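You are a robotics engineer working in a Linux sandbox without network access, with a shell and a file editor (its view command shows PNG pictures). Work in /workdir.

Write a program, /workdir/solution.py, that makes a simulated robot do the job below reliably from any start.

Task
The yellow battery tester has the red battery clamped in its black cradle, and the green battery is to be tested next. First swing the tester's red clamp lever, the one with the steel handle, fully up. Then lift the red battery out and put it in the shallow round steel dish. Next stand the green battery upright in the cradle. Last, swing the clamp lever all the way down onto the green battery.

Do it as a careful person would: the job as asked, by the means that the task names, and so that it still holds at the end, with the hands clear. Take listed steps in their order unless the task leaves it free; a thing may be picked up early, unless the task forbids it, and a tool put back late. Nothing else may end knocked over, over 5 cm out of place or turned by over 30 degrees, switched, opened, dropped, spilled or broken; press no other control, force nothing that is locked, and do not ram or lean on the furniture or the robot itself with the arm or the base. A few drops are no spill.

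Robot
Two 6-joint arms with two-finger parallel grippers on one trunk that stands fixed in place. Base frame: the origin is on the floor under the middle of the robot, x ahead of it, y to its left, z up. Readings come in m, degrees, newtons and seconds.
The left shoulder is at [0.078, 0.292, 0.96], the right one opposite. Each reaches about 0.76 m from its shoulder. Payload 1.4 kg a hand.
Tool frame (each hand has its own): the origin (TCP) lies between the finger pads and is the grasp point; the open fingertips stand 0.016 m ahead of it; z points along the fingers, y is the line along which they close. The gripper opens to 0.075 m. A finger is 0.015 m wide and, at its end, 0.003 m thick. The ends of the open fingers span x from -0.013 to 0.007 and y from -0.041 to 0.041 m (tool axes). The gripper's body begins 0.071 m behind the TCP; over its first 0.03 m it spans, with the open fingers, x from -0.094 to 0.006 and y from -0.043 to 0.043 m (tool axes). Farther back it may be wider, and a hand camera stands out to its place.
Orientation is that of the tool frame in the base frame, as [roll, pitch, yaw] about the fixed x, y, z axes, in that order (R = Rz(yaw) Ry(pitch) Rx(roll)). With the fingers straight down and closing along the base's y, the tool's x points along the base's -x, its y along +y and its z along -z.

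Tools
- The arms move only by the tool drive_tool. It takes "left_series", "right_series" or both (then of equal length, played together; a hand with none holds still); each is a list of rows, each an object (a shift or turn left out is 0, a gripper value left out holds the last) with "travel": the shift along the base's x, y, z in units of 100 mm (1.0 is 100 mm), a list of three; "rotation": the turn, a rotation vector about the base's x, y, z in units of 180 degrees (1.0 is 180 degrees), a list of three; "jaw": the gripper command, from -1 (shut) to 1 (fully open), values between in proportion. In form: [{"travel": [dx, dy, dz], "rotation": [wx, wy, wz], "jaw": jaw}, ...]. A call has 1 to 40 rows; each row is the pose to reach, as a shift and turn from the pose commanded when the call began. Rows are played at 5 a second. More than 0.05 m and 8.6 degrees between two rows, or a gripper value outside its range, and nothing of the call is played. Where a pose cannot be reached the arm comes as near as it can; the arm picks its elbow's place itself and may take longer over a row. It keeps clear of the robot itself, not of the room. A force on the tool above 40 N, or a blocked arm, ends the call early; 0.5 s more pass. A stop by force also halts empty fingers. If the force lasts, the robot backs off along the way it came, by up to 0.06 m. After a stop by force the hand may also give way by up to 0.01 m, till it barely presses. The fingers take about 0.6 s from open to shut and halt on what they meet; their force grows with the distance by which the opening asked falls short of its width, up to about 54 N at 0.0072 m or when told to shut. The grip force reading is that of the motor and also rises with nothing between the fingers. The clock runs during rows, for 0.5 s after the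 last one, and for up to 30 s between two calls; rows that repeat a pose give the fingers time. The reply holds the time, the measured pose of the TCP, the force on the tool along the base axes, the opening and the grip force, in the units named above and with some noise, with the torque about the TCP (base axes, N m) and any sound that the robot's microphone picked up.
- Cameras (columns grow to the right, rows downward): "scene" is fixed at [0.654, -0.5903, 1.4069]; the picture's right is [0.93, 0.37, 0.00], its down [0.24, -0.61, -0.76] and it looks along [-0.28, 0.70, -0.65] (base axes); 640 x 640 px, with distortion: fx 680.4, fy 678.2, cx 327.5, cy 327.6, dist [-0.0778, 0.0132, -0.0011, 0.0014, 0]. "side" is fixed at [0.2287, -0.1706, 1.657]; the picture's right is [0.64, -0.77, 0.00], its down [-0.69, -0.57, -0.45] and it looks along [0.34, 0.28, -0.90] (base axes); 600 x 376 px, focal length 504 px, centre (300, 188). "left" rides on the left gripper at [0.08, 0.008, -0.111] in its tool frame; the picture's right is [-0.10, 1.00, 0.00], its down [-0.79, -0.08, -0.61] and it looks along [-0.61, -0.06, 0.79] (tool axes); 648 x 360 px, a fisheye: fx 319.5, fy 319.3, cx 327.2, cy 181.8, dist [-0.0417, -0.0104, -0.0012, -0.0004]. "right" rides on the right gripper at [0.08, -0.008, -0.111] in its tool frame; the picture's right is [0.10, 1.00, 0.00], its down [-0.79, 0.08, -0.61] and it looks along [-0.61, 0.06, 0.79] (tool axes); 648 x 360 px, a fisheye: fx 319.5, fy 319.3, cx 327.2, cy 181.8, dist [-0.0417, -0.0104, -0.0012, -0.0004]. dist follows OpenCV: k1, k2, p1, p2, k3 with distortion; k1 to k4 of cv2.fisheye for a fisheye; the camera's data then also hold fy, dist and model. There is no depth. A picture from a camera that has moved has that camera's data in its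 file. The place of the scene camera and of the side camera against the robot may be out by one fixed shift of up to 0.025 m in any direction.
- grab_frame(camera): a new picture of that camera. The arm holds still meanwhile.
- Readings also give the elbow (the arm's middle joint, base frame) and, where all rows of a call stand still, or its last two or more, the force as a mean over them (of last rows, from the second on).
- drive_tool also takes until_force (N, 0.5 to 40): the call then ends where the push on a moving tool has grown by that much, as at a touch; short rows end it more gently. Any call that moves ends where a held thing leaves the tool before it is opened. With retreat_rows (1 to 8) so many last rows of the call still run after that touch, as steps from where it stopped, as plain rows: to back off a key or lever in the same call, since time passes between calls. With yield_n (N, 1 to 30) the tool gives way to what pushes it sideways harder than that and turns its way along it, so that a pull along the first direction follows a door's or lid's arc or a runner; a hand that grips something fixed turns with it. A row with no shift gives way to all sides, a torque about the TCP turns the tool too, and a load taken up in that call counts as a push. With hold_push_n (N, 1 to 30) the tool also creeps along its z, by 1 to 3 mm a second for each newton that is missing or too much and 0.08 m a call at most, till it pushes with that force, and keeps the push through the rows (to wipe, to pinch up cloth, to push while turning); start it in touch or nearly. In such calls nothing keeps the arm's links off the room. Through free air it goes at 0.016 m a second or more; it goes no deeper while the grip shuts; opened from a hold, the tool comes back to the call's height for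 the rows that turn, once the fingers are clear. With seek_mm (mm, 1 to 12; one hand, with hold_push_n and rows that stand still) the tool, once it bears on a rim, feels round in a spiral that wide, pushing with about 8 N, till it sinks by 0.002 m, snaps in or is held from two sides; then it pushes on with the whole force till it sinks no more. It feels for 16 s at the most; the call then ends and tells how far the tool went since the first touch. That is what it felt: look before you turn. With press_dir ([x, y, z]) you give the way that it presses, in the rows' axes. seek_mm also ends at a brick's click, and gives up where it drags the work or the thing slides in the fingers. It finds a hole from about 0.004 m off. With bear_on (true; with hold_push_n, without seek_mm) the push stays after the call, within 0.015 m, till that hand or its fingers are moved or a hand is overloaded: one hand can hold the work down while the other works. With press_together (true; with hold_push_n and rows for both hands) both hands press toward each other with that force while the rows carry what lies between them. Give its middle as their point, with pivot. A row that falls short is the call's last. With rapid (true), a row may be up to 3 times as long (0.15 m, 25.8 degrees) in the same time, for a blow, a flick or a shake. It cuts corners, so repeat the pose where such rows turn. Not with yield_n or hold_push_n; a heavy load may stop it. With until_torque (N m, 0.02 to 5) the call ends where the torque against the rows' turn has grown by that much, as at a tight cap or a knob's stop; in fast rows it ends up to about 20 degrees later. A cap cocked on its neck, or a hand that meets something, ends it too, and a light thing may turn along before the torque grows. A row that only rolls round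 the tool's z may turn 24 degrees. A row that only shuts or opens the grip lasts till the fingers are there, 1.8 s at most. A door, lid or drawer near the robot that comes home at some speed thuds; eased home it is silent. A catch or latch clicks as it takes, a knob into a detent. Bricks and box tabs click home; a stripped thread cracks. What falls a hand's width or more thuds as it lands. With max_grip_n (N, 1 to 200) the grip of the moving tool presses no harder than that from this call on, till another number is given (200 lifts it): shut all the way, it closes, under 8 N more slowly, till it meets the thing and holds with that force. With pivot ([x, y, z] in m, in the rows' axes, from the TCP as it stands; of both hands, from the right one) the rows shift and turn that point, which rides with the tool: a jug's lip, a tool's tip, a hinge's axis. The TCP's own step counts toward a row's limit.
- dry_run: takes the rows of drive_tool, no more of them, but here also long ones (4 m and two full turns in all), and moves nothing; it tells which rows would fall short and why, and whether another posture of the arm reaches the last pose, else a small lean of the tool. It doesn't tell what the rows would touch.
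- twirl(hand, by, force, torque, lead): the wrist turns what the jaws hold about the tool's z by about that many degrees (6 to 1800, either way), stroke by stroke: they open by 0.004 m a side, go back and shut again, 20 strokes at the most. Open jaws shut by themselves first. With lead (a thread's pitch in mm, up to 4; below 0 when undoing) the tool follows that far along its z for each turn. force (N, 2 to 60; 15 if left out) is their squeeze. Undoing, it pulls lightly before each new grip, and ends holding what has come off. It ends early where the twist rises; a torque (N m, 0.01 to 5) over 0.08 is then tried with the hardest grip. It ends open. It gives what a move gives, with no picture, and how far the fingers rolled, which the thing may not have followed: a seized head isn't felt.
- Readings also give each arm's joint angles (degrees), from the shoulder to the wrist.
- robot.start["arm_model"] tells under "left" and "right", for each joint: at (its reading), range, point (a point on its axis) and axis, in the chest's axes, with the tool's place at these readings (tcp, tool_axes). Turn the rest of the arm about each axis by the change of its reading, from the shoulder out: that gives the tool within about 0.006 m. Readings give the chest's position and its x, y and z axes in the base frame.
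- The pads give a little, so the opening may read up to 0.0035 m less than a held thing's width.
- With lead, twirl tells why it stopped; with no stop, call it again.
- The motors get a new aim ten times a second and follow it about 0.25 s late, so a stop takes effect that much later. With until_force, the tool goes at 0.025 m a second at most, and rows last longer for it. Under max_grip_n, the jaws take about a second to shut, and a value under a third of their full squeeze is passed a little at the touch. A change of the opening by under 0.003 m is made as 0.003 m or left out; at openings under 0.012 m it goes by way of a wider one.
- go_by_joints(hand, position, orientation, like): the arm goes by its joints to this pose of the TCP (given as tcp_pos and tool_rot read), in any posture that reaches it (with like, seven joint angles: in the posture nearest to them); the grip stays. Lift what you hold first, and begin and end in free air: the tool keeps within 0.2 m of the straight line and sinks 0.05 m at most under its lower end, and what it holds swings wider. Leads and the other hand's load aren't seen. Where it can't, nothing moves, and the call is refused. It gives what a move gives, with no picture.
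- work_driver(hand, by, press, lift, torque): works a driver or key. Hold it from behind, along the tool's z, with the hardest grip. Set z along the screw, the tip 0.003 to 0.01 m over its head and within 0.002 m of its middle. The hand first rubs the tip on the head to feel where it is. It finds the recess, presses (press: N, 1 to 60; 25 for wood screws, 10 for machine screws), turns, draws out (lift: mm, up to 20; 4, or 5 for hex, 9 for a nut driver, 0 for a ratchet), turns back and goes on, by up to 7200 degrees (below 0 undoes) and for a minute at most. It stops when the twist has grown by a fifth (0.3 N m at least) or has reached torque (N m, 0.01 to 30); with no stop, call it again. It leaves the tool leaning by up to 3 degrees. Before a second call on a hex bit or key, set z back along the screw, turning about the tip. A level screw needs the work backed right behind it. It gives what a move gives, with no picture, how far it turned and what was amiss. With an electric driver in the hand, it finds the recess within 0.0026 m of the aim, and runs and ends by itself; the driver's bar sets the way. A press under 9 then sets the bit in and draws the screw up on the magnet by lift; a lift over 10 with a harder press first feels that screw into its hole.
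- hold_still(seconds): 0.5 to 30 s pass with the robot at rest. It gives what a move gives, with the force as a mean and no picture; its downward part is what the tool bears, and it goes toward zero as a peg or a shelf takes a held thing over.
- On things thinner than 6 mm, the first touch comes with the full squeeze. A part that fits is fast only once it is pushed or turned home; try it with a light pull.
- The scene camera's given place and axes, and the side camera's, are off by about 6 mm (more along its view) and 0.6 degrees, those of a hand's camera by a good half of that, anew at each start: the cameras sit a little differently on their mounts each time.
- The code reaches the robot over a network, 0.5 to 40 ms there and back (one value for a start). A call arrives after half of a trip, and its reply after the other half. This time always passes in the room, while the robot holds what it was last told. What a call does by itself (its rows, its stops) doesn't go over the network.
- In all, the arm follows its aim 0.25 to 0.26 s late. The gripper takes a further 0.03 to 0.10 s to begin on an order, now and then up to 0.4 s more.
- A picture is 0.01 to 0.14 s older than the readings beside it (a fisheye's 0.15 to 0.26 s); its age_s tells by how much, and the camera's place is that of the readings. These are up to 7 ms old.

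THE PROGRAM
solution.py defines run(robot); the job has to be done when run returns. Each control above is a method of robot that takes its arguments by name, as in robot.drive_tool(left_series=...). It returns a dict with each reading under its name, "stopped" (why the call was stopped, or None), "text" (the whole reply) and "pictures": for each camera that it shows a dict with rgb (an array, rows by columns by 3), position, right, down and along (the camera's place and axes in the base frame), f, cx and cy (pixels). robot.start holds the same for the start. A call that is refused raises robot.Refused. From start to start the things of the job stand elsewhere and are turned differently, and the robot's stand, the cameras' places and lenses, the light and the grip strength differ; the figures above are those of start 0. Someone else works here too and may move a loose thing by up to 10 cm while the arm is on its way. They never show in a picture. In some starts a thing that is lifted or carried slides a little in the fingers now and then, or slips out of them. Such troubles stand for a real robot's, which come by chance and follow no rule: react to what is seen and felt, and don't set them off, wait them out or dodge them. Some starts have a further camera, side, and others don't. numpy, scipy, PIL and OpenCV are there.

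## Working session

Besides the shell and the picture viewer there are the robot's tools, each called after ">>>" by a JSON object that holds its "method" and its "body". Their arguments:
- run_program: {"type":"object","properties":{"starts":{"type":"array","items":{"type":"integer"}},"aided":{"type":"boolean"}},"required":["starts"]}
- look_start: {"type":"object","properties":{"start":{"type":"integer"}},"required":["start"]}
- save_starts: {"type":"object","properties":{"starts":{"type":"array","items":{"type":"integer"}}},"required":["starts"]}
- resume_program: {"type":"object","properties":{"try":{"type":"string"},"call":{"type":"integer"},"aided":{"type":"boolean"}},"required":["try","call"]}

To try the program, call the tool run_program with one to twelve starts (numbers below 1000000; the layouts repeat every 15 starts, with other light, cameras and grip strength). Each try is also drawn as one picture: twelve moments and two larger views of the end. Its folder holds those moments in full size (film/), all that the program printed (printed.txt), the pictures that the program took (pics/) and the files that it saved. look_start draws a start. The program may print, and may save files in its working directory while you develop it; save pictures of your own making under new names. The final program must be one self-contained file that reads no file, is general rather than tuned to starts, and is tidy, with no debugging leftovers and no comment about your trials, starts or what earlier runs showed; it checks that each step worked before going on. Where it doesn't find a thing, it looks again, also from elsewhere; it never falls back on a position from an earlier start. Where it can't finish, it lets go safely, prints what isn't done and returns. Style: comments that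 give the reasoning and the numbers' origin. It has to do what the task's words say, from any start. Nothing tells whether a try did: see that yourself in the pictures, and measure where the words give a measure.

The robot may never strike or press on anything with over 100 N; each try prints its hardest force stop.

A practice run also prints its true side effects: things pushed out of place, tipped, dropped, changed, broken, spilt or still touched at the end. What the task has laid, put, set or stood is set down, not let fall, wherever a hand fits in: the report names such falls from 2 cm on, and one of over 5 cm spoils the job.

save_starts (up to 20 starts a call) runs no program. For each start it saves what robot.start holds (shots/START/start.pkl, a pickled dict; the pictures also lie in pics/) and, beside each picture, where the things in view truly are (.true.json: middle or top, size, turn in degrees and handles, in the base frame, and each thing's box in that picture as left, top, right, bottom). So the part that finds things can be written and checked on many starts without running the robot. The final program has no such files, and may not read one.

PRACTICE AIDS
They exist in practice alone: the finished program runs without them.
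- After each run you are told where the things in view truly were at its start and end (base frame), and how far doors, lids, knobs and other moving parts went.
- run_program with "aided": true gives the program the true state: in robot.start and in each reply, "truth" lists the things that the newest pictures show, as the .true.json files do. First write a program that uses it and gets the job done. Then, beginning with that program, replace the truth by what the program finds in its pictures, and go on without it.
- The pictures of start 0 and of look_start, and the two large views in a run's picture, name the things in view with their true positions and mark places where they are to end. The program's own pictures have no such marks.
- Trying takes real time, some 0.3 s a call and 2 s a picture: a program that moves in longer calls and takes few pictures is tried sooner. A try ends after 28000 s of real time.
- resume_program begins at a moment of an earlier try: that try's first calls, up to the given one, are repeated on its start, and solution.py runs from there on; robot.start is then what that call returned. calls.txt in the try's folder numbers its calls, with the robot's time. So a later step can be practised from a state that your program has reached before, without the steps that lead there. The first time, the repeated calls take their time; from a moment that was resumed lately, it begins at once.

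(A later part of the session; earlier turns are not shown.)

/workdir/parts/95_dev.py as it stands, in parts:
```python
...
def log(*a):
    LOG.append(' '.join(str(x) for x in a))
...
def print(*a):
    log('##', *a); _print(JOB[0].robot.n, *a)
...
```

>>> {"method": "run_program", "body": {"starts": [43,44,45,47,48,49], "aided": true}}

```text
start 43: the program ran to its end; ended at 819 s after 317 calls; force stops 0; side effects: none; picture: runs/027_start43/film.png
truly, at the start (base frame, m): battery tester contact arm middle [0.609, 0.111, 0.884], turned to 1.2 degrees (shut 0.0, open 100.0); torch battery middle [0.599, 0.111, 0.837], turned -90.0 degrees; steel parts dish middle [0.51, -0.11, 0.793], turned -90.0 degrees; torch battery middle [0.6, 0.23, 0.81], turned -90.0 degrees; battery tester cradle top [0.599, 0.111, 0.807], turned -90.0 degrees; dry ball bearing middle [0.65, -0.17, 0.787], turned -90.0 degrees; sanding block middle [0.64, -0.53, 0.797], turned -90.0 degrees; bearing packer lid middle [0.746, -0.275, 0.827], turned to -0.0 degrees (shut 0.0, open 100.0); bearing packer lever middle [0.748, -0.375, 0.876], turned to -0.0 degrees (shut 0.0, open 14.0); bearing packer middle [0.77, -0.32, 0.809], turned -90.0 degrees; battery tester test button middle [0.587, 0.027, 0.811], slid to -0.0 (shut 0.0, open 0.005); battery tester middle [0.62, 0.067, 0.826], turned -90.0 degrees; combination spanner middle [0.61, 0.432, 0.783], turned -90.0 degrees; polishing pad middle [0.75, -0.53, 0.794]; new spark plug middle [0.71, 0.275, 0.829], turned -90.0 degrees
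truly, at the end (base frame, m): battery tester contact arm middle [0.614, 0.114, 0.884], turned to 1.2 degrees (shut 0.0, open 100.0); torch battery middle [0.517, -0.114, 0.814], turned -143.0 degrees; steel parts dish middle [0.51, -0.11, 0.793], turned -90.0 degrees; torch battery middle [0.607, 0.116, 0.837], turned 55.0 degrees; battery tester cradle top [0.604, 0.114, 0.807], turned -91.0 degrees; combination spanner middle [0.61, 0.432, 0.783], turned -90.0 degrees
truly, parts that move: battery tester contact arm turns from 0 (shut) to 100 (open) degrees: 1.2 at the start, 0.8 to 100 on the way, 1.2 at the end; bearing packer lid turns from 0 (shut) to 100 (open) degrees: -0 at the start, -0 to -0 on the way, -0 at the end; bearing packer lever turns from 0 (shut) to 14 (open) degrees: -0 at the start, -0 to -0 on the way, -0 at the end; battery tester test button slides from 0 (shut) to 5 (open) mm: -0 at the start, -0 to -0 on the way, -0 at the end
3 Step: swing the lever up
59 Step: swing the lever up
102 Step: put the red battery in the dish
133 Step: stand the green battery in the cradle
145 Trouble: the green battery left the fingers
149 Step: stand the green battery in the cradle
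167 Trouble: laid down
170 Step: stand the green battery in the cradle
197 Step: stand the green battery in the cradle
207 Trouble: the green battery isn't where it was
211 Step: stand the green battery in the cradle
238 Step: stand the green battery in the cradle
274 Step: swing the lever down
317 Done: the red battery is in the dish, and the green one is clamped in the cradle.

start 44: the program ran to its end; ended at 676 s after 286 calls; force stops 0; side effects: none; picture: runs/027_start44/film.png
truly, at the start (base frame, m): battery tester contact arm middle [0.609, 0.061, 0.884], turned to 1.2 degrees (shut 0.0, open 100.0); torch battery middle [0.599, 0.061, 0.837], turned -90.0 degrees; steel parts dish middle [0.51, -0.16, 0.793], turned -90.0 degrees; torch battery middle [0.6, 0.18, 0.81], turned -90.0 degrees; battery tester cradle top [0.599, 0.061, 0.807], turned -90.0 degrees; battery tester test button middle [0.587, -0.023, 0.811], slid to -0.0 (shut 0.0, open 0.005); battery tester middle [0.62, 0.017, 0.826], turned -90.0 degrees; combination spanner middle [0.61, 0.382, 0.783], turned -90.0 degrees
truly, at the end (base frame, m): battery tester contact arm middle [0.619, 0.063, 0.884], turned to 1.2 degrees (shut 0.0, open 100.0); torch battery middle [0.515, -0.164, 0.814], turned -135.0 degrees; steel parts dish middle [0.51, -0.16, 0.793], turned -90.0 degrees; torch battery middle [0.612, 0.06, 0.837], turned -99.0 degrees; battery tester cradle top [0.61, 0.063, 0.807], turned -90.0 degrees; combination spanner middle [0.61, 0.382, 0.783], turned -90.0 degrees
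truly, parts that move: battery tester contact arm turns from 0 (shut) to 100 (open) degrees: 1.2 at the start, 0.7 to 100 on the way, 1.2 at the end; battery tester test button slides from 0 (shut) to 5 (open) mm: -0 at the start, -0 to -0 on the way, -0 at the end; bearing packer lid turns from 0 (shut) to 100 (open) degrees: -0 at the start, -0 to -0 on the way, -0 at the end; bearing packer lever turns from 0 (shut) to 14 (open) degrees: -0 at the start, -0 to -0 on the way, -0 at the end
3 Step: swing the lever up
59 Step: swing the lever up
105 Step: put the red battery in the dish
133 Step: stand the green battery in the cradle
150 Trouble: laid down
153 Step: stand the green battery in the cradle
180 Step: stand the green battery in the cradle
195 Trouble: the green battery left the fingers
200 Step: stand the green battery in the cradle
240 Step: swing the lever down
286 Done: the red battery is in the dish, and the green one is clamped in the cradle.

start 45: the program ran to its end; ended at 868 s after 357 calls; force stops 0; side effects: none; picture: runs/027_start45/film.png
truly, at the start (base frame, m): battery tester contact arm middle [0.609, 0.074, 0.884], turned to 1.2 degrees (shut 0.0, open 100.0); torch battery middle [0.6, 0.074, 0.837], turned -90.0 degrees; steel parts dish middle [0.511, -0.183, 0.793], turned -167.0 degrees; torch battery middle [0.601, 0.168, 0.81], turned -99.0 degrees; battery tester cradle top [0.6, 0.074, 0.807], turned -90.0 degrees; battery tester test button middle [0.587, -0.01, 0.811], slid to -0.0 (shut 0.0, open 0.005); battery tester middle [0.621, 0.03, 0.826], turned -90.0 degrees
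truly, at the end (base frame, m): battery tester contact arm middle [0.604, 0.079, 0.884], turned to 1.2 degrees (shut 0.0, open 100.0); torch battery middle [0.522, -0.182, 0.814], turned -98.0 degrees; steel parts dish middle [0.511, -0.183, 0.793], turned -167.0 degrees; torch battery middle [0.597, 0.077, 0.837], turned -140.0 degrees; battery tester cradle top [0.595, 0.079, 0.807], turned -89.0 degrees; combination spanner middle [0.61, 0.395, 0.783], turned -90.0 degrees
truly, parts that move: battery tester contact arm turns from 0 (shut) to 100 (open) degrees: 1.2 at the start, 0.9 to 100 on the way, 1.2 at the end; battery tester test button slides from 0 (shut) to 5 (open) mm: -0 at the start, -0 to -0 on the way, -0 at the end; bearing packer lid turns from 0 (shut) to 100 (open) degrees: -0 at the start, -0 to -0 on the way, -0 at the end; bearing packer lever turns from 0 (shut) to 14 (open) degrees: -0 at the start, -0 to -0 on the way, -0 at the end
3 Step: swing the lever up
56 Step: swing the lever up
116 Step: put the red battery in the dish
149 Step: stand the green battery in the cradle
165 Trouble: laid down
168 Step: stand the green battery in the cradle
195 Trouble: the left arm can't reach there
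198 Step: stand the green battery in the cradle
208 Trouble: the green battery isn't where it was
211 Step: stand the green battery in the cradle
240 Step: stand the green battery in the cradle
287 Step: swing the lever down
357 Done: the red battery is in the dish, and the green one is clamped in the cradle.

start 47: the program ran to its end; ended at 821 s after 329 calls; force stops 0; side effects: test cell tipped; picture: runs/027_start47/film.png
truly, at the start (base frame, m): battery tester contact arm middle [0.559, -0.039, 0.884], turned to 1.2 degrees (shut 0.0, open 100.0); torch battery middle [0.549, -0.039, 0.837], turned -90.0 degrees; steel parts dish middle [0.46, -0.26, 0.793], turned -90.0 degrees; torch battery middle [0.55, 0.08, 0.81], turned -90.0 degrees; battery tester cradle top [0.549, -0.039, 0.807], turned -90.0 degrees; battery tester test button middle [0.537, -0.123, 0.811], slid to -0.0 (shut 0.0, open 0.005); battery tester middle [0.57, -0.083, 0.826], turned -90.0 degrees; dry ball bearing middle [0.6, -0.32, 0.787], turned -90.0 degrees; combination spanner middle [0.56, 0.282, 0.783], turned -90.0 degrees
truly, at the end (base frame, m): battery tester contact arm middle [0.608, -0.042, 0.901], turned to 99.8 degrees (shut 0.0, open 100.0); torch battery middle [0.466, -0.262, 0.814], turned -84.0 degrees; steel parts dish middle [0.46, -0.26, 0.793], turned -90.0 degrees; torch battery middle [0.553, 0.077, 0.796], turned -7.0 degrees; battery tester cradle top [0.557, -0.041, 0.807], turned -91.0 degrees; combination spanner middle [0.56, 0.282, 0.783], turned -90.0 degrees; dry ball bearing middle [0.6, -0.32, 0.787], turned -90.0 degrees
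truly, parts that move: battery tester contact arm turns from 0 (shut) to 100 (open) degrees: 1.2 at the start, 1.1 to 100 on the way, 99.8 at the end; battery tester test button slides from 0 (shut) to 5 (open) mm: -0 at the start, -0 to -0 on the way, -0 at the end; bearing packer lid turns from 0 (shut) to 100 (open) degrees: -0 at the start, -0 to -0 on the way, -0 at the end; bearing packer lever turns from 0 (shut) to 14 (open) degrees: -0 at the start, -0 to -0 on the way, -0 at the end
attery in the cradle
238 Step: stand the green battery in the cradle
264 Trouble: the left camera doesn't see the tester where it was
265 Trouble: the left hand finds no place to set the green battery down
266 Step: stand the green battery in the cradle
268 Trouble: the left camera doesn't see the tester where it was
269 Trouble: the left hand finds no place to set the green battery down
270 Step: stand the green battery in the cradle
272 Trouble: the left camera doesn't see the tester where it was
273 Trouble: the left hand finds no place to set the green battery down
274 Step: stand the green battery in the cradle
276 Trouble: the left camera doesn't see the tester where it was
277 Trouble: the left hand finds no place to set the green battery down
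278 Step: stand the green battery in the cradle
280 Trouble: the left camera doesn't see the tester where it was
281 Trouble: the left hand finds no place to set the green battery down
282 Step: stand the green battery in the cradle
284 Trouble: the left camera doesn't see the tester where it was
285 Trouble: the left hand finds no place to set the green battery down
286 Step: stand the green battery in the cradle
288 Trouble: the left camera doesn't see the tester where it was
289 Trouble: the left hand finds no place to set the green battery down
290 Step: stand the green battery in the cradle
292 Trouble: the left camera doesn't see the tester where it was
293 Trouble: the left hand finds no place to set the green battery down
294 Step: stand the green battery in the cradle
296 Trouble: the left camera doesn't see the tester where it was
297 Trouble: the left hand finds no place to set the green battery down
298 Step: stand the green battery in the cradle
300 Trouble: the left camera doesn't see the tester where it was
301 Trouble: the left hand finds no place to set the green battery down
302 Step: stand the green battery in the cradle
304 Trouble: the left camera doesn't see the tester where it was
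305 Trouble: the left hand finds no place to set the green battery down
306 Step: stand the green battery in the cradle
308 Trouble: the left camera doesn't see the tester where it was
309 Trouble: the left hand finds no place to set the green battery down
310 Step: stand the green battery in the cradle
312 Trouble: the left camera doesn't see the tester where it was
313 Trouble: the left hand finds no place to set the green battery down
329 Not done: stand the green battery in the cradle; swing the lever down

start 48: the program ran to its end; ended at 579 s after 252 calls; force stops 0; side effects: none; picture: runs/027_start48/film.png
truly, at the start (base frame, m): battery tester contact arm middle [0.559, 0.011, 0.884], turned to 1.2 degrees (shut 0.0, open 100.0); torch battery middle [0.549, 0.011, 0.837], turned -90.0 degrees; steel parts dish middle [0.46, -0.21, 0.793], turned -90.0 degrees; torch battery middle [0.55, 0.13, 0.81], turned -90.0 degrees; battery tester cradle top [0.549, 0.011, 0.807], turned -90.0 degrees; battery tester test button middle [0.537, -0.073, 0.811], slid to -0.0 (shut 0.0, open 0.005); battery tester middle [0.57, -0.033, 0.826], turned -90.0 degrees; dry ball bearing middle [0.6, -0.27, 0.787], turned -90.0 degrees; combination spanner middle [0.56, 0.332, 0.783], turned -90.0 degrees
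truly, at the end (base frame, m): battery tester contact arm middle [0.549, 0.017, 0.884], turned to 1.2 degrees (shut 0.0, open 100.0); torch battery middle [0.468, -0.213, 0.814], turned -142.0 degrees; steel parts dish middle [0.46, -0.21, 0.793], turned -90.0 degrees; torch battery middle [0.541, 0.015, 0.837], turned -89.0 degrees; battery tester cradle top [0.54, 0.017, 0.807], turned -89.0 degrees; combination spanner middle [0.56, 0.332, 0.783], turned -90.0 degrees; dry ball bearing middle [0.6, -0.27, 0.787], turned -90.0 degrees
truly, parts that move: battery tester contact arm turns from 0 (shut) to 100 (open) degrees: 1.2 at the start, 1 to 100 on the way, 1.2 at the end; battery tester test button slides from 0 (shut) to 5 (open) mm: -0 at the start, -0 to -0 on the way, -0 at the end; bearing packer lid turns from 0 (shut) to 100 (open) degrees: -0 at the start, -0 to -0 on the way, -0 at the end; bearing packer lever turns from 0 (shut) to 14 (open) degrees: -0 at the start, -0 to -0 on the way, -0 at the end
3 Step: swing the lever up
57 Step: swing the lever up
102 Step: put the red battery in the dish
132 Step: stand the green battery in the cradle
148 Trouble: laid down
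151 Step: stand the green battery in the cradle
169 Trouble: the left camera doesn't see the tester where it was
170 Trouble: the left hand finds no place to set the green battery down
174 Step: stand the green battery in the cradle
176 Trouble: the left camera doesn't see the tester where it was
177 Trouble: the left hand finds no place to set the green battery down
181 Step: stand the green battery in the cradle
203 Step: swing the lever down
252 Done: the red battery is in the dish, and the green one is clamped in the cradle.

start 49: the program ran to its end; ended at 522 s after 228 calls; force stops 0; side effects: none; picture: runs/027_start49/film.png
truly, at the start (base frame, m): battery tester contact arm middle [0.509, 0.154, 0.884], turned to 1.2 degrees (shut 0.0, open 100.0); torch battery middle [0.499, 0.154, 0.837], turned -90.0 degrees; steel parts dish middle [0.313, -0.014, 0.793], turned 157.0 degrees; torch battery middle [0.466, 0.301, 0.81], turned -177.0 degrees; battery tester cradle top [0.5, 0.154, 0.807], turned -90.0 degrees; bearing packer lever middle [0.648, -0.332, 0.876], turned to -0.0 degrees (shut 0.0, open 14.0); dry ball bearing middle [0.55, -0.127, 0.787], turned -90.0 degrees; bearing packer lid middle [0.646, -0.232, 0.827], turned to -0.0 degrees (shut 0.0, open 100.0); sanding block middle [0.54, -0.53, 0.797], turned -90.0 degrees; bearing packer middle [0.67, -0.277, 0.809], turned -90.0 degrees; polishing pad middle [0.65, -0.53, 0.794]; battery tester test button middle [0.487, 0.07, 0.811], slid to -0.0 (shut 0.0, open 0.005); battery tester middle [0.521, 0.11, 0.826], turned -90.0 degrees; new spark plug middle [0.61, 0.318, 0.829], turned -90.0 degrees; combination spanner middle [0.51, 0.475, 0.783], turned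 -90.0 degrees; scouring pad middle [0.6, -0.64, 0.795]
truly, at the end (base frame, m): battery tester contact arm middle [0.508, 0.158, 0.884], turned to 1.2 degrees (shut 0.0, open 100.0); torch battery middle [0.319, -0.02, 0.814], turned -149.0 degrees; steel parts dish middle [0.313, -0.014, 0.793], turned 157.0 degrees; torch battery middle [0.501, 0.157, 0.837], turned 179.0 degrees; battery tester cradle top [0.498, 0.158, 0.807], turned -89.0 degrees; combination spanner middle [0.51, 0.475, 0.783], turned -90.0 degrees; sanding block middle [0.54, -0.53, 0.797], turned -90.0 degrees; old spark plug middle [0.61, 0.408, 0.829], turned -90.0 degrees; new spark plug middle [0.61, 0.318, 0.829], turned -90.0 degrees; cylinder head middle [0.61, 0.363, 0.799], turned -90.0 degrees; bearing packer lever middle [0.648, -0.332, 0.876], turned to -0.0 degrees (shut 0.0, open 14.0); socket middle [0.63, 0.51, 0.797], turned -90.0 degrees
truly, parts that move: battery tester contact arm turns from 0 (shut) to 100 (open) degrees: 1.2 at the start, 0.9 to 100 on the way, 1.2 at the end; bearing packer lever turns from 0 (shut) to 14 (open) degrees: -0 at the start, -0 to -0 on the way, -0 at the end; bearing packer lid turns from 0 (shut) to 100 (open) degrees: -0 at the start, -0 to -0 on the way, -0 at the end; battery tester test button slides from 0 (shut) to 5 (open) mm: -0 at the start, -0 to -0 on the way, -0 at the end
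3 Step: swing the lever up
43 Step: swing the lever up
75 Step: put the red battery in the dish
101 Step: stand the green battery in the cradle
118 Trouble: laid down
121 Step: stand the green battery in the cradle
148 Step: stand the green battery in the cradle
185 Step: swing the lever down
228 Done: the red battery is in the dish, and the green one is clamped in the cradle.
```

```bash
cd /workdir; python - <<'P'
import re
n=0
for l in open('runs/027_start47/log.txt'):
    m=re.match(r'\s*(?:SURVEY )?(\d+) ',l)
    if m:n=int(m.group(1))
    if 146<=n<=269 and ' move ' not in l: print(re.sub(r'\s+',' ',l)[:220])
P
```

```text
 > let_go [] 
 > withdraw [] 
 152 scene loc tester sh 1.00 n 306 d [-0.2 -0.3 0.1] [0. 0. 0.1] LEV 99.7 B[0.466, -0.262, 0.814] t0 B[0.55, 0.08, 0.81] t0 
 152 lever scene [99.09, 0.83] LEV 99.7 B[0.466, -0.262, 0.814] t0 B[0.55, 0.08, 0.81] t0 
 152 scene loc red sh 0.00 n 0 d [0. 0. 0.] [0. 0. 0.] 
 find_cells scene red [(array([ -87.8, -223.1, 31.9]), np.float64(1.0), np.float64(1.02))] 
 152 scene loc red sh 1.00 n 93 d [-0.8 -0.8 -1.1] [-0. 1.6 0. ] 
 152 scene loc green sh 0.00 n 0 d [0. 0. 0.] [0. 0. 0.] 
 find_cells scene green [(array([-11.1, 124.3, 26.3]), np.float64(1.0), np.float64(1.01))] 
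 152 scene loc green sh 1.00 n 61 d [ 0.1 -0.1 0.1] [ 0.1 0. -0. ] 
 152 dish scene [ -91.1 -222.6 0. ] 0.69 
SURVEY 152 tester [560.5 -36.7 780. ] -1.1 lev 99.1 {'red': (array([ -86.6, -223.7, 33.3]), 1), 'green': (array([ -8.7, 120.5, 29.6]), 2)} dish [ -91.1 -222.6 0. ] cpu 32 
 TESTER off home [ 7.5 -2.4] -1.0 
## Step: stand the green battery in the cradle 
 grip chosen left ((50, np.float64(-23.626143109030586)),) cpu 32 
 154 left loc tester sh 0.99 n 160 d [ -2.7 -12.6 -0.8] [-2.5 0.9 -0.6] LEV 99.7 TES [0.577, -0.086, 0.826] -91.0 t0 B[0.466, -0.262, 0.814] t0 B[0.55, 0.08, 0.81] t0 
 154 left loc green sh 0.94 n 140 d [-1.5 2.9 -0.5] [-1.2 -0.7 0. ] 
 > pick ['green'] 
 156 left loc tester sh 0.91 n 148 d [ 3.6 -2.8 -0. ] [-0.4 0. -0.2] LEV 99.7 TES [0.577, -0.086, 0.826] -91.0 t0 B[0.466, -0.262, 0.814] t0 B[0.55, 0.08, 0.81] t0 
 156 left loc green sh 0.94 n 168 d [-3.6 3.3 1.6] [0.7 0.4 0.1] 
 158 left loc tester sh 0.74 n 118 d [ 2. -5.8 0.3] [-0.2 -0.5 -0.6] LEV 99.7 TES [0.577, -0.086, 0.826] -91.0 t0 B[0.466, -0.262, 0.814] t0 B[0.55, 0.08, 0.81] t0 
 158 left loc green sh 0.91 n 196 d [-3.1 5. 0.9] [0.2 0.6 0.1] 
 160 grip 32.3 F 52.7 
 ! stopped in row 7 (left hand): the held thing left the tool; the commanded pose is now the measured one 
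## Trouble: the green battery left the fingers 
 > withdraw [] 
 165 scene loc tester sh 1.00 n 307 d [-0. -0. 0.1] [0. 0. 0.] LEV 99.7 B[0.466, -0.262, 0.814] t0 B[0.552, 0.081, 0.81] t0 
 165 lever scene [99.08, 0.83] LEV 99.7 B[0.466, -0.262, 0.814] t0 B[0.552, 0.081, 0.81] t0 
 165 scene loc red sh 0.00 n 0 d [0. 0. 0.] [0. 0. 0.] 
 find_cells scene red [(array([ -87.9, -223. , 31.9]), np.float64(1.0), np.float64(1.02))] 
 165 scene loc red sh 1.00 n 93 d [-0.5 0.3 -0.6] [0.4 1.1 0. ] 
 165 scene loc green sh 0.00 n 0 d [0. 0. 0.] [0. 0. 0.] 
 find_cells scene green [(array([ -8.4, 124.9, 26.7]), np.float64(1.0), np.float64(1.02))] 
 165 scene loc green sh 1.00 n 63 d [ 6.4 -3.4 -7.5] [ 0. -0.6 -0. ] 
 165 dish scene [ -91.2 -222.6 0. ] 0.69 
SURVEY 165 tester [560.5 -36.7 780. ] -1.1 lev 99.1 {'red': (array([ -86.3, -223.8, 33.6]), 2), 'green': (array([ -6.6, 122.2, 29.4]), 1)} dish [ -91.2 -222.6 0. ] cpu 38 
 TESTER off home [ 7.5 -2.4] -1.0 
## Step: stand the green battery in the cradle 
 grip chosen left ((50, np.float64(-23.375680898047914)),) cpu 38 
 167 left loc tester sh 0.92 n 153 d [-3.2 5.4 -1.6] [0.2 0.5 0.4] LEV 99.7 TES [0.577, -0.086, 0.826] -91.0 t0 B[0.466, -0.262, 0.814] t0 B[0.552, 0.081, 0.81] t0 
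 167 left loc green sh 0.91 n 149 d [-5.3 5.7 2.1] [-0.7 -1.1 0.1] 
 > pick ['green'] 
 169 left loc tester sh 0.91 n 148 d [ 1. -1. 0.8] [-0.1 0. 0. ] LEV 99.7 TES [0.577, -0.086, 0.826] -91.0 t0 B[0.466, -0.262, 0.814] t0 B[0.552, 0.081, 0.81] t0 
 169 left loc green sh 0.87 n 155 d [-0.2 1.6 -0.5] [0.3 0.6 0.1] 
 171 left loc tester sh 0.76 n 118 d [ 1.4 -3.5 0.3] [ 0. -0.4 -0.4] LEV 99.7 TES [0.577, -0.086, 0.826] -91.0 t0 B[0.466, -0.262, 0.814] t0 B[0.552, 0.081, 0.81] t0 
 171 left loc green sh 0.84 n 181 d [-2.4 3.1 0.3] [0.2 0.7 0.1] 
 173 grip 32.3 F 53.4 
 175 left loc tester sh 0.87 n 152 d [-2.2 4.3 0.9] [-0.1 0.1 0.4] LEV 99.7 TES [0.577, -0.086, 0.826] -91.0 t0 B[0.466, -0.262, 0.814] t0 B[0.551, 0.081, 0.833] t0 
 175 left loc green sh 0.86 n 127 d [ 0.3 -0.3 -0.2] [-0.1 0.8 0.1] 
 held [11.9 -0.1 7.5] axis [-0.792, 0.001, -0.611] foot [-13.3 128.6 24.6] lean 2.1 
LAY [-114.3 112. 0. ] -100.5241865459115 
## Trouble: laid down 
 > withdraw [] 
 184 scene loc tester sh 1.00 n 307 d [-0. 0. 0.1] [0. 0. 0.] LEV 99.7 B[0.466, -0.262, 0.814] t0 B[0.433, 0.051, 0.796] t90 
 184 lever scene [99.09, 0.83] LEV 99.7 B[0.466, -0.262, 0.814] t0 B[0.433, 0.051, 0.796] t90 
 184 scene loc red sh 0.00 n 0 d [0. 0. 0.] [0. 0. 0.] 
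 find_cells scene red [(array([ -87.7, -223.1, 32.1]), np.float64(1.0), np.float64(1.02))] 
 184 scene loc red sh 1.00 n 93 d [-0.2 0.1 -0.3] [ 0.3 0.6 -0. ] 
 184 scene loc green sh 0.00 n 0 d [0. 0. 0.] [0. 0. 0.] 
 find_cells scene green [(array([-128.6, 93.3, 13.4]), np.float64(-0.03), np.float64(0.94))] 
 184 scene loc green sh 0.00 n 0 d [0. 0. 0.] [0. 0. 0.] 
 184 dish scene [ -91.1 -222.6 0. ] 0.69 
SURVEY 184 tester [560.5 -36.7 780. ] -1.1 lev 99.1 {'red': (array([ -86.1, -223.9, 33.8]), 3), 'green': (array([-124.7, 89.1, 17.4]), 92)} dish [ -91.1 -222.6 0. ] cpu 46 
 TESTER off home [ 7.4 -2.4] -1.0 
## Step: stand the green battery in the cradle 
 > find_plus ['green'] 
 187 left loc tester sh 0.97 n 232 d [-11.4 25.9 -1.5] [5.7 3.7 0.9] LEV 99.7 TES [0.577, -0.086, 0.826] -91.0 t0 B[0.466, -0.262, 0.814] t0 B[0.433, 0.051, 0.796] t90 
 187 left loc green sh 0.94 n 120 d [-2.3 1.5 -1.3] [ 0.8 -0.2 -3. ] 
 grip chosen left ((45, 0),) cpu 67 
 190 left loc tester sh 0.70 n 94 d [-17.7 -14.7 -14.7] [-0.8 6.7 -1.8] LEV 99.7 TES [0.577, -0.086, 0.826] -91.0 t0 B[0.466, -0.262, 0.814] t0 B[0.433, 0.051, 0.796] t90 
 190 left loc green sh 0.99 n 118 d [1.3 1.3 4.6] [ 2.2 -0.6 0.4] 
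 > pick ['green'] 
 192 left loc tester sh 0.71 n 98 d [-1.1 -1.7 0.9] [ 0.2 2.5 -0.2] LEV 99.7 TES [0.577, -0.086, 0.826] -91.0 t0 B[0.466, -0.262, 0.814] t0 B[0.433, 0.051, 0.796] t90 
 192 left loc green sh 0.93 n 129 d [-0.5 -2. -5.4] [-0.5 0.1 -0.1] 
 195 left loc tester sh 0.67 n 99 d [0.2 1. 0.2] [ 0.3 0. -0.1] LEV 99.7 TES [0.577, -0.086, 0.826] -91.0 t0 B[0.466, -0.262, 0.814] t0 B[0.433, 0.051, 0.796] t90 
 195 left loc green sh 0.91 n 153 d [-0.2 -0.6 -0.1] [-0.3 0. 0.3] 
 197 grip 30.7 F 53.4 
 ! stopped in row 7 (left hand): the held thing left the tool; the commanded pose is now the measured one 
## Trouble: the green battery left the fingers 
 > withdraw [] 
 203 scene loc tester sh 1.00 n 307 d [0. 0. 0.1] [ 0. 0. -0.] LEV 99.7 B[0.466, -0.262, 0.814] t0 B[0.434, 0.049, 0.796] t90 
 203 lever scene [99.09, 0.83] LEV 99.7 B[0.466, -0.262, 0.814] t0 B[0.434, 0.049, 0.796] t90 
 203 scene loc red sh 0.00 n 0 d [0. 0. 0.] [0. 0. 0.] 
 find_cells scene red [(array([ -87.7, -223.1, 32. ]), np.float64(1.0), np.float64(1.02))] 
 203 scene loc red sh 1.00 n 93 d [-0.1 0. -0.1] [0.2 0.3 0. ] 
 203 scene loc green sh 0.00 n 0 d [0. 0. 0.] [0. 0. 0.] 
 find_cells scene green [(array([-127.8, 90.9, 13.4]), np.float64(-0.04), np.float64(0.94))] 
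 203 scene loc green sh 1.00 n 78 d [-0.5 0.6 -0.8] [-0.5 0.1 -0.1] 
 203 dish scene [ -91.1 -222.6 0. ] 0.69 
SURVEY 203 tester [560.5 -36.7 780. ] -1.1 lev 99.1 {'red': (array([ -86. , -223.9, 33.9]), 3), 'green': (array([-124.9, 87.7, 16.5]), 90)} dish [ -91.1 -222.6 0. ] cpu 74 
 TESTER off home [ 7.4 -2.4] -1.0 
## Step: stand the green battery in the cradle 
 > find_plus ['green'] 
 206 left loc tester sh 0.99 n 211 d [-4.5 -0.3 -2.6] [ 0.5 0.1 -1.4] LEV 99.7 TES [0.577, -0.086, 0.826] -91.0 t0 B[0.466, -0.262, 0.814] t0 B[0.434, 0.049, 0.796] t90 
 206 left loc green sh 0.97 n 126 d [-0. 1.2 -1.2] [ 1.7 -0.4 -0.5] 
 grip chosen left ((45, 0),) cpu 95 
 208 left loc tester sh 0.73 n 105 d [5.8 1.6 3.4] [-1. 0.5 1.8] LEV 99.7 TES [0.577, -0.086, 0.826] -91.0 t0 B[0.466, -0.262, 0.814] t0 B[0.434, 0.049, 0.796] t90 
 208 left loc green sh 0.95 n 121 d [-0.3 0.2 0.2] [-0.3 0.1 -0. ] 
 > pick ['green'] 
 210 left loc tester sh 0.72 n 103 d [-1.9 -1.2 -0.5] [ 0.2 -0. -0. ] LEV 99.7 TES [0.577, -0.086, 0.826] -91.0 t0 B[0.466, -0.262, 0.814] t0 B[0.434, 0.049, 0.796] t90 
 210 left loc green sh 0.95 n 134 d [ 0.3 -1.2 -0.4] [-0.4 0.1 0.1] 
 213 left loc tester sh 0.67 n 100 d [ 2.5 2.5 -1.2] [ 0.2 -0.1 0.1] LEV 99.7 TES [0.577, -0.086, 0.826] -91.0 t0 B[0.466, -0.262, 0.814] t0 B[0.434, 0.049, 0.796] t90 
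 213 left loc green sh 0.82 n 139 d [-0.7 -0.7 0.2] [-0.3 0.1 0.1] 
 215 grip 30.7 F 53.3 
 217 left loc tester sh 0.75 n 119 d [-0.1 0.1 1.2] [-0.1 -0.1 0.1] LEV 99.7 TES [0.577, -0.086, 0.826] -91.0 t0 B[0.466, -0.262, 0.814] t0 B[0.434, 0.05, 0.821] t90 
 217 left loc green sh 0.92 n 154 d [-0.1 1.2 0.3] [ 0.1 0. -0.8] 
 held [ 8.6 -0.4 -3.7] axis [-0.7, -0.01, 0.714] foot [-118.3 117.5 41.2] lean 90.6 
 > put_aside [] 
 221 left loc tester sh 0.40 n 33 d [-10.6 15.9 -18. ] [ 0.3 -0.8 -0.5] LEV 99.7 TES [0.577, -0.086, 0.826] -91.0 t0 B[0.466, -0.262, 0.814] t0 B[0.444, 0.037, 0.881] t88 
 221 left loc green sh 0.95 n 160 d [-0.3 -0.1 -1. ] [-1.7 0.9 0.3] 
 held [ 9.5 -0.2 -3.2] axis [-0.676, -0.006, 0.737] foot [-126.7 60.4 99.8] lean 92.0 
 223 left loc tester sh 0.96 n 22 d [-10.3 9.7 -15.6] [ 1.7 -1. -1.4] LEV 99.7 TES [0.577, -0.086, 0.826] -91.0 t0 B[0.466, -0.262, 0.814] t0 B[0.458, 0.063, 0.835] t88 
 223 left loc green sh 0.98 n 166 d [ 0. -0. 1.] [ 1.7 -1. -0.1] 
 held [ 8.8 -0.3 -3.9] axis [-0.7, -0.008, 0.714] foot [-113.5 85. 52.7] lean 90.2 
 > lower [0.015] 
 > let_go [] 
 > withdraw [] 
 238 scene loc tester sh 1.00 n 306 d [ 0. -0. 0.1] [0. 0. 0.] LEV 99.7 B[0.466, -0.262, 0.814] t0 B[0.463, 0.061, 0.796] t90 
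 238 lever scene [99.06, 0.83] LEV 99.7 B[0.466, -0.262, 0.814] t0 B[0.463, 0.061, 0.796] t90 
 238 scene loc red sh 0.00 n 0 d [0. 0. 0.] [0. 0. 0.] 
 find_cells scene red [(array([ -87.7, -223.1, 32. ]), np.float64(1.0), np.float64(1.02))] 
 238 scene loc red sh 1.00 n 93 d [ 0. -0. 0.] [0.1 0.2 0. ] 
 238 scene loc green sh 0.00 n 0 d [0. 0. 0.] [0. 0. 0.] 
 find_cells scene green [(array([-100.5, 103.3, 12. ]), np.float64(-0.02), np.float64(0.79))] 
 238 scene loc green sh 0.90 n 72 d [-3.6 -5.7 -3.8] [-0.2 0.2 0.3] 
 238 dish scene [ -91.1 -222.6 0. ] 0.69 
SURVEY 238 tester [560.5 -36.7 780. ] -1.1 lev 99.1 {'red': (array([ -86. , -224. , 33.9]), 3), 'green': (array([-96.4, 98.6, 16.5]), 90)} dish [ -91.1 -222.6 0. ] cpu 104 
 TESTER off home [ 7.4 -2.4] -1.0 
## Step: stand the green battery in the cradle 
 > find_plus ['green'] 
 241 left loc tester sh 0.99 n 241 d [-15.6 13.2 -27.6] [ 4.3 8. -1.6] LEV 99.7 TES [0.577, -0.086, 0.826] -91.0 t0 B[0.466, -0.262, 0.814] t0 B[0.463, 0.061, 0.796] t90 
 241 left loc green sh 1.00 n 123 d [-0.2 2.2 -2.2] [-0.9 0.5 0.2] 
 grip chosen left ((45, 180),) cpu 115 
 244 left loc tester sh 0.71 n 102 d [-15.9 -11.5 -0.7] [-1.1 9.2 -1.1] LEV 99.7 TES [0.577, -0.086, 0.826] -91.0 t0 B[0.466, -0.262, 0.814] t0 B[0.407, 0.108, 0.796] t90 
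 244 left loc green sh 0.00 n 0 d [0. 0. 0.] [0. 0. 0.] 
 find_cells left green [(array([-153.6, 146.3, 16.3]), np.float64(0.05), np.float64(0.57))] 
 > find_plus ['green'] 
 249 left loc tester sh 0.99 n 104 d [-18.8 6.7 -30.5] [ 0.7 8.4 -1.4] LEV 99.7 TES [0.577, -0.086, 0.826] -91.0 t0 B[0.466, -0.262, 0.814] t0 B[0.407, 0.108, 0.796] t90 
 249 left loc green sh 0.96 n 119 d [-1.2 -0.1 1.6] [-3.7 1.7 3.3] 
 grip chosen left ((-27, 0),) cpu 121 
 251 left loc tester sh 0.98 n 108 d [ 9.8 -5.3 10.1] [-1.7 2.3 3.6] LEV 99.7 TES [0.577, -0.086, 0.826] -91.0 t0 B[0.466, -0.262, 0.814] t0 B[0.407, 0.108, 0.796] t90 
 251 left loc green sh 0.97 n 156 d [-0.9 -0.2 -3.1] [ 0.2 -0.1 0.8] 
 > pick ['green'] 
 253 left loc tester sh 1.00 n 109 d [-1.1 -0.4 -1.3] [ 0. 0.2 -0. ] LEV 99.7 TES [0.577, -0.086, 0.826] -91.0 t0 B[0.466, -0.262, 0.814] t0 B[0.407, 0.108, 0.796] t90 
 253 left loc green sh 0.90 n 162 d [ 0.6 -0.2 0. ] [ 0.7 -0.2 -0.1] 
 255 left loc tester sh 1.00 n 89 d [ 0.2 0.5 -0.6] [-0.1 -0.3 0. ] LEV 99.7 TES [0.577, -0.086, 0.826] -91.0 t0 B[0.466, -0.262, 0.814] t0 B[0.407, 0.108, 0.796] t90 
 255 left loc green sh 0.89 n 162 d [-0.2 -0.1 2.6] [-0.7 0.4 -0.1] 
 257 grip 30.7 F 53.6 
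 259 left loc tester sh 0.99 n 139 d [1. 1.5 0.3] [0. 0.2 0.2] LEV 99.7 TES [0.577, -0.086, 0.826] -91.0 t0 B[0.466, -0.262, 0.814] t0 B[0.408, 0.108, 0.823] t90 
 259 left loc green sh 0.90 n 92 d [ 0.8 1.2 -1.1] [-0.5 0.2 -0. ] 
 held [ 3.3 -0.2 10.2] axis [-0.901, 0.006, -0.433] foot [-165.7 119. 43.4] lean 91.1 
 > put_in_cradle [] 
 262 left loc tester sh 0.90 n 19 d [ 0.2 10.4 -11.9] [ 3. 0.3 -0.3] LEV 99.7 TES [0.577, -0.086, 0.826] -91.0 t0 B[0.466, -0.262, 0.814] t0 B[0.512, -0.057, 0.91] t4 
 262 left loc green sh 0.75 n 100 d [-1.4 -0.2 -3.1] [ 1.3 -5.7 -0. ] 
 held [ 6.8 -0.2 10.3] axis [-0.853, 0.002, -0.522] foot [-36.3 -7. 88.5] lean 5.1 
 264 left loc tester sh 0.20 n 28 d [ 24.9 19.4 -10.1] [1.6 1.3 0.4] LEV 99.7 TES [0.577, -0.086, 0.826] -91.0 t0 B[0.466, -0.262, 0.814] t0 B[0.548, -0.054, 0.877] t5 
## Trouble: the left camera doesn't see the tester where it was 
 > withdraw [] 
 265 scene loc tester sh 1.00 n 307 d [0. 0. 0.1] [ 0. 0. -0.] LEV 99.7 TES [0.577, -0.086, 0.826] -91.0 t0 B[0.466, -0.262, 0.814] t0 B[0.548, -0.054, 0.877] t5 
 TESTER off home [ 7.4 -2.4] -1.0 
 > put_aside [] 
## Trouble: the left hand finds no place to set the green battery down 
 266 scene loc tester sh 1.00 n 307 d [-0. 0. 0.1] [0. 0. 0.] LEV 99.7 TES [0.577, -0.086, 0.826] -91.0 t0 B[0.466, -0.262, 0.814] t0 B[0.548, -0.054, 0.877] t5 
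 266 lever scene [99.05, 0.83] LEV 99.7 TES [0.577, -0.086, 0.826] -91.0 t0 B[0.466, -0.262, 0.814] t0 B[0.548, -0.054, 0.877] t5 
 266 scene loc red sh 0.00 n 0 d [0. 0. 0.] [0. 0. 0.] 
 find_cells scene red [(array([ -87.9, -223. , 31.9]), np.float64(1.0), np.float64(1.02))] 
 266 scene loc red sh 1.00 n 93 d [ 0. -0. 0.] [0.1 0.1 0. ] 
 266 dish scene [ -91.1 -222.6 0. ] 0.69 
SURVEY 266 tester [560.5 -36.7 780. ] -1.1 lev 99.0 {'red': (array([ -86., -224., 34.]), 3), 'green': (array([-1.5, -3.4, 84.2]), 6)} dish [ -91.1 -222.6 0. ] cpu 128 
 TESTER off home [ 7.4 -2.4] -1.0 
## Step: stand the green battery in the cradle 
 > put_in_cradle [] 
 268 left loc tester sh 0.31 n 42 d [ 29.5 17.9 -15.7] [-0.5 6.9 -0.9] LEV 99.7 TES [0.577, -0.086, 0.826] -91.0 t0 B[0.466, -0.262, 0.814] t0 B[0.55, -0.051, 0.879] t4 
## Trouble: the left camera doesn't see the tester where it was 
 > withdraw [] 
 269 scene loc tester sh 1.00 n 306 d [-0. 0. 0.1] [ 0. 0. -0.] LEV 99.7 TES [0.577, -0.086, 0.826] -91.0 t0 B[0.466, -0.262, 0.814] t0 B[0.55, -0.051, 0.879] t4 
 TESTER off home [ 7.4 -2.4] -1.0 
 > put_aside [] 
## Trouble: the left hand finds no place to set the green battery down 
```

```bash
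cd /workdir; cat ov3.py | head -40; python ov3.py 027_start47 262 264 268 223; python - <<'P'
import re
n=0
for l in open('runs/027_start48/log.txt'):
    m=re.match(r'\s*(?:SURVEY )?(\d+) ',l)
    if m:n=int(m.group(1))
    if 152<=n<=203 and ' move ' not in l and 'scene' not in l: print(re.sub(r'\s+',' ',l)[:200])
P
```

```text
# python ov3.py RUN call[:which]... : overlays of stored hand-camera fits
from dev import *
def unp(th): return [([Solid(p,c) for p,c in so],T) for so,T in th]
r='runs/'+sys.argv[1];F=pickle.load(open(r+'/full.pkl','rb'));ims=[];lab=[]
for a in sys.argv[2:]:
    n,k=(list(map(int,a.split(':')))+[-1])[:2];e=[f for f in F if f[0]==n][k];cam=e[1]
    ns=sorted({f[0] for f in F if f[1]==cam and f[3][0][0][0][0]=='yellow'});fs=sorted(glob.glob(f'{r}/pics/*_{cam}.png'))[1:]
    if len(ns)!=len(fs): print('count',len(ns),len(fs))
    v=View(loadpic(fs[ns.index(n)][:-4]),cam);v.T=e[2];v.blockers=unp(e[8]);(so,g),=unp(e[3]);oth=unp(e[5])
    T,sh,c=v.locate(so,g,e[4],oth,*e[6],**e[7]);print(a,e[9][1:],(sh,c),v.agreement(so,T,oth))
    im=draw(v,[],2,flip=False);P,N,C=v.edges(so,T,oth);px=v.project(apply(T,P));off,fd=v.find_edges(px,N,C,2)
    for p,ok in zip(px,fd&(abs(off)<1.3)): cv2.circle(im,tuple(((p+.5)*2-.5).round().astype(int).tolist()),2,(255,255,0) if ok else (255,0,255),-1)
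    ims.append(im[::-1,::-1]);lab.append(a)
sheet(ims,min(2,len(ims)),(972,540),labels=lab)
262 (0.746268656716418, 100) (0.746268656716418, 100) 0.8804581245526127
264 (0.1958041958041958, 28) (0.1958041958041958, 28) 0.37004512745456764
268 (0.30656934306569344, 42) (0.30656934306569344, 42) 0.4350482708053281
223 (0.9822485207100592, 166) (0.9822485207100592, 166) 0.9674841252463324
 154 left loc tester sh 0.99 n 234 d [-9.4 25.1 5.8] [5.4 3.1 0.3] LEV 99.6 TES [0.581, -0.034, 0.826] -91.0 t0 B[0.468, -0.213, 0.814] t0 B[0.453, 0.039, 0.796] t90 
 154 left loc green sh 1.00 n 126 d [-1.6 -2.2 -1.4] [-2.6 0.9 -0.9] 
 grip chosen left ((-27, 0),) cpu 34 
 156 left loc tester sh 0.99 n 334 d [ 2.1 -5.2 0. ] [0.3 1.8 3.1] LEV 99.6 TES [0.581, -0.034, 0.826] -91.0 t0 B[0.468, -0.213, 0.814] t0 B[0.453, 0.039, 0.796] t90 
 156 left loc green sh 0.99 n 151 d [ 0.1 0.2 -0.3] [ 0.9 -0.3 1. ] 
 > pick ['green'] 
 158 left loc tester sh 0.99 n 378 d [-1.8 -1.7 -1. ] [ 0.6 0.1 -0.2] LEV 99.6 TES [0.581, -0.034, 0.826] -91.0 t0 B[0.468, -0.213, 0.814] t0 B[0.453, 0.039, 0.796] t90 
 158 left loc green sh 1.00 n 174 d [ 0.1 0.1 -0.5] [-0.9 0.3 0.2] 
 160 left loc tester sh 0.99 n 402 d [-0.5 0.5 0.2] [ 0.2 0.1 -0.1] LEV 99.6 TES [0.581, -0.034, 0.826] -91.0 t0 B[0.468, -0.213, 0.814] t0 B[0.453, 0.039, 0.796] t90 
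 160 left loc green sh 0.99 n 169 d [0.4 0.3 0.8] [ 2.2 -0.7 -0.4] 
 162 grip 30.8 F 55.1 
 164 left loc tester sh 0.99 n 395 d [0.2 0.1 0.4] [-0.2 -0.1 -0.2] LEV 99.6 TES [0.581, -0.034, 0.826] -91.0 t0 B[0.468, -0.213, 0.814] t0 B[0.452, 0.041, 0.819] t89 
 164 left loc green sh 1.00 n 92 d [0.2 0.6 0.3] [ 0.6 -0.2 0. ] 
 held [ 5.5 -0.1 6.2] axis [-0.877, 0.003, -0.481] foot [-118.3 0.2 39.3] lean 87.4 
 > put_in_cradle [] 
 167 left loc tester sh 0.15 n 8 d [ 6. 12.8 -2. ] [ 0.4 -0. 0.4] LEV 99.6 TES [0.581, -0.034, 0.826] -91.0 t0 B[0.468, -0.213, 0.814] t0 B[0.522, 0.008, 0.919] t1 
 167 left loc green sh 0.99 n 90 d [-0.1 -0.2 0.2] [ 0.2 0.1 -0. ] 
 held [ 5.3 -0.3 6.1] axis [-0.878, -0.0, -0.479] foot [-34.4 -0.2 97. ] lean 0.2 
 169 left loc tester sh 0.37 n 70 d [-2.3 10.3 -3.4] [ 3. -7.8 -1. ] LEV 99.6 TES [0.581, -0.034, 0.826] -91.0 t0 B[0.468, -0.213, 0.814] t0 B[0.554, 0.006, 0.88] t1 
## Trouble: the left camera doesn't see the tester where it was 
 > withdraw [] 
 TESTER off home [11.1 -0.8] -0.8 
 > put_aside [] 
## Trouble: the left hand finds no place to set the green battery down 
 173 right loc tester sh 0.96 n 135 d [-2. 2.7 -6.4] [ 1. 0.7 -0.2] LEV 99.6 TES [0.581, -0.034, 0.826] -91.0 t0 B[0.468, -0.213, 0.814] t0 B[0.554, 0.007, 0.879] t1 
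 174 right loc red sh 0.00 n 0 d [0. 0. 0.] [0. 0. 0.] 
 find_cells right red [(array([ -84.9, -226.4, 27.9]), np.float64(1.0), np.float64(0.76))] 
 174 right loc red sh 1.00 n 70 d [ 1.3 -1.7 -0.6] [ 0.8 -0.2 -0. ] 
 174 dish right [-101.1 -223.8 0. ] 0.77 
SURVEY 174 tester [566.7 1.4 780. ] -0.5 lev 99.3 {'red': (array([ -89. , -226.7, 33.2]), 0), 'green': (array([-1.1, 0.8, 84.6]), 1)} dish [ -96.6 -223.8 0. ] cpu 41 
 TESTER off home [11.1 -0.8] -0.8 
## Step: stand the green battery in the cradle 
 > put_in_cradle [] 
 176 left loc tester sh 0.43 n 71 d [-6.2 12.2 -1. ] [ 3.8 -8.1 0.3] LEV 99.6 TES [0.581, -0.034, 0.826] -91.0 t0 B[0.468, -0.213, 0.814] t0 B[0.556, 0.006, 0.878] t1 
## Trouble: the left camera doesn't see the tester where it was 
 > withdraw [] 
 TESTER off home [11.1 -0.8] -0.8 
 > put_aside [] 
## Trouble: the left hand finds no place to set the green battery down 
 180 right loc tester sh 0.96 n 135 d [ 0.7 -0.2 -0.8] [-0.1 -0. 0.1] LEV 99.6 TES [0.581, -0.034, 0.826] -91.0 t0 B[0.468, -0.213, 0.814] t0 B[0.555, 0.007, 0.878] t1 
 181 right loc red sh 0.00 n 0 d [0. 0. 0.] [0. 0. 0.] 
 find_cells right red [(array([ -85.8, -226.5, 28.8]), np.float64(1.0), np.float64(0.71))] 
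 181 right loc red sh 0.92 n 65 d [ 0.4 -0.1 -0.7] [ 0.4 0. -0. ] 
 181 dish right [-101.2 -223.8 0. ] 0.74 
SURVEY 181 tester [566.7 1.4 780. ] -0.5 lev 99.3 {'red': (array([ -89.2, -226.7, 33.2]), 0), 'green': (array([ 0.4, 0.9, 84.1]), 0)} dish [ -96.7 -223.8 0. ] cpu 47 
 TESTER off home [11.1 -0.8] -0.8 
## Step: stand the green battery in the cradle 
 > put_in_cradle [] 
 183 left loc tester sh 0.96 n 137 d [ 0.1 3.4 -12.2] [ 1.1 2.4 -4.9] LEV 99.6 TES [0.581, -0.034, 0.826] -91.0 t0 B[0.468, -0.213, 0.814] t0 B[0.555, 0.01, 0.877] t1 
 183 left loc green sh 0.96 n 87 d [-0. 0.4 0.4] [-0.9 -0.4 -0. ] 
 held [4.9 0.1 5.9] axis [-0.875, 0.015, -0.484] foot [-4.4 -0.6 67. ] lean 2.9 
 189 left loc tester sh 0.97 n 227 d [ 0.6 -1.1 -0.9] [-0.9 0.2 -0.6] LEV 99.6 TES [0.581, -0.034, 0.826] -91.0 t0 B[0.468, -0.213, 0.814] t0 B[0.56, 0.009, 0.856] t3 
 189 left loc green sh 0.98 n 84 d [ 0.5 -0.3 -0.1] [ 0.5 -0.8 -0. ] 
 held [ 4.7 -0.1 6.4] axis [-0.869, 0.006, -0.495] foot [-1.4 -0.3 47.3] lean 1.8 
 > lower [0.008] 
 > let_go [] 
 > withdraw [] 
SURVEY 203 tester [566.8 1.4 780. ] -0.7 lev 99.4 {'red': (array([ -89.4, -225.5, 33.2]), 0), 'green': (array([ 0.8, -1.2, 56.9]), 0)} dish [ -96.1 -224.1 0. ] cpu 51 
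 TESTER off home [11.1 -0.7] -0.9 
## Step: swing the lever down 
 > face_lever [] 
```

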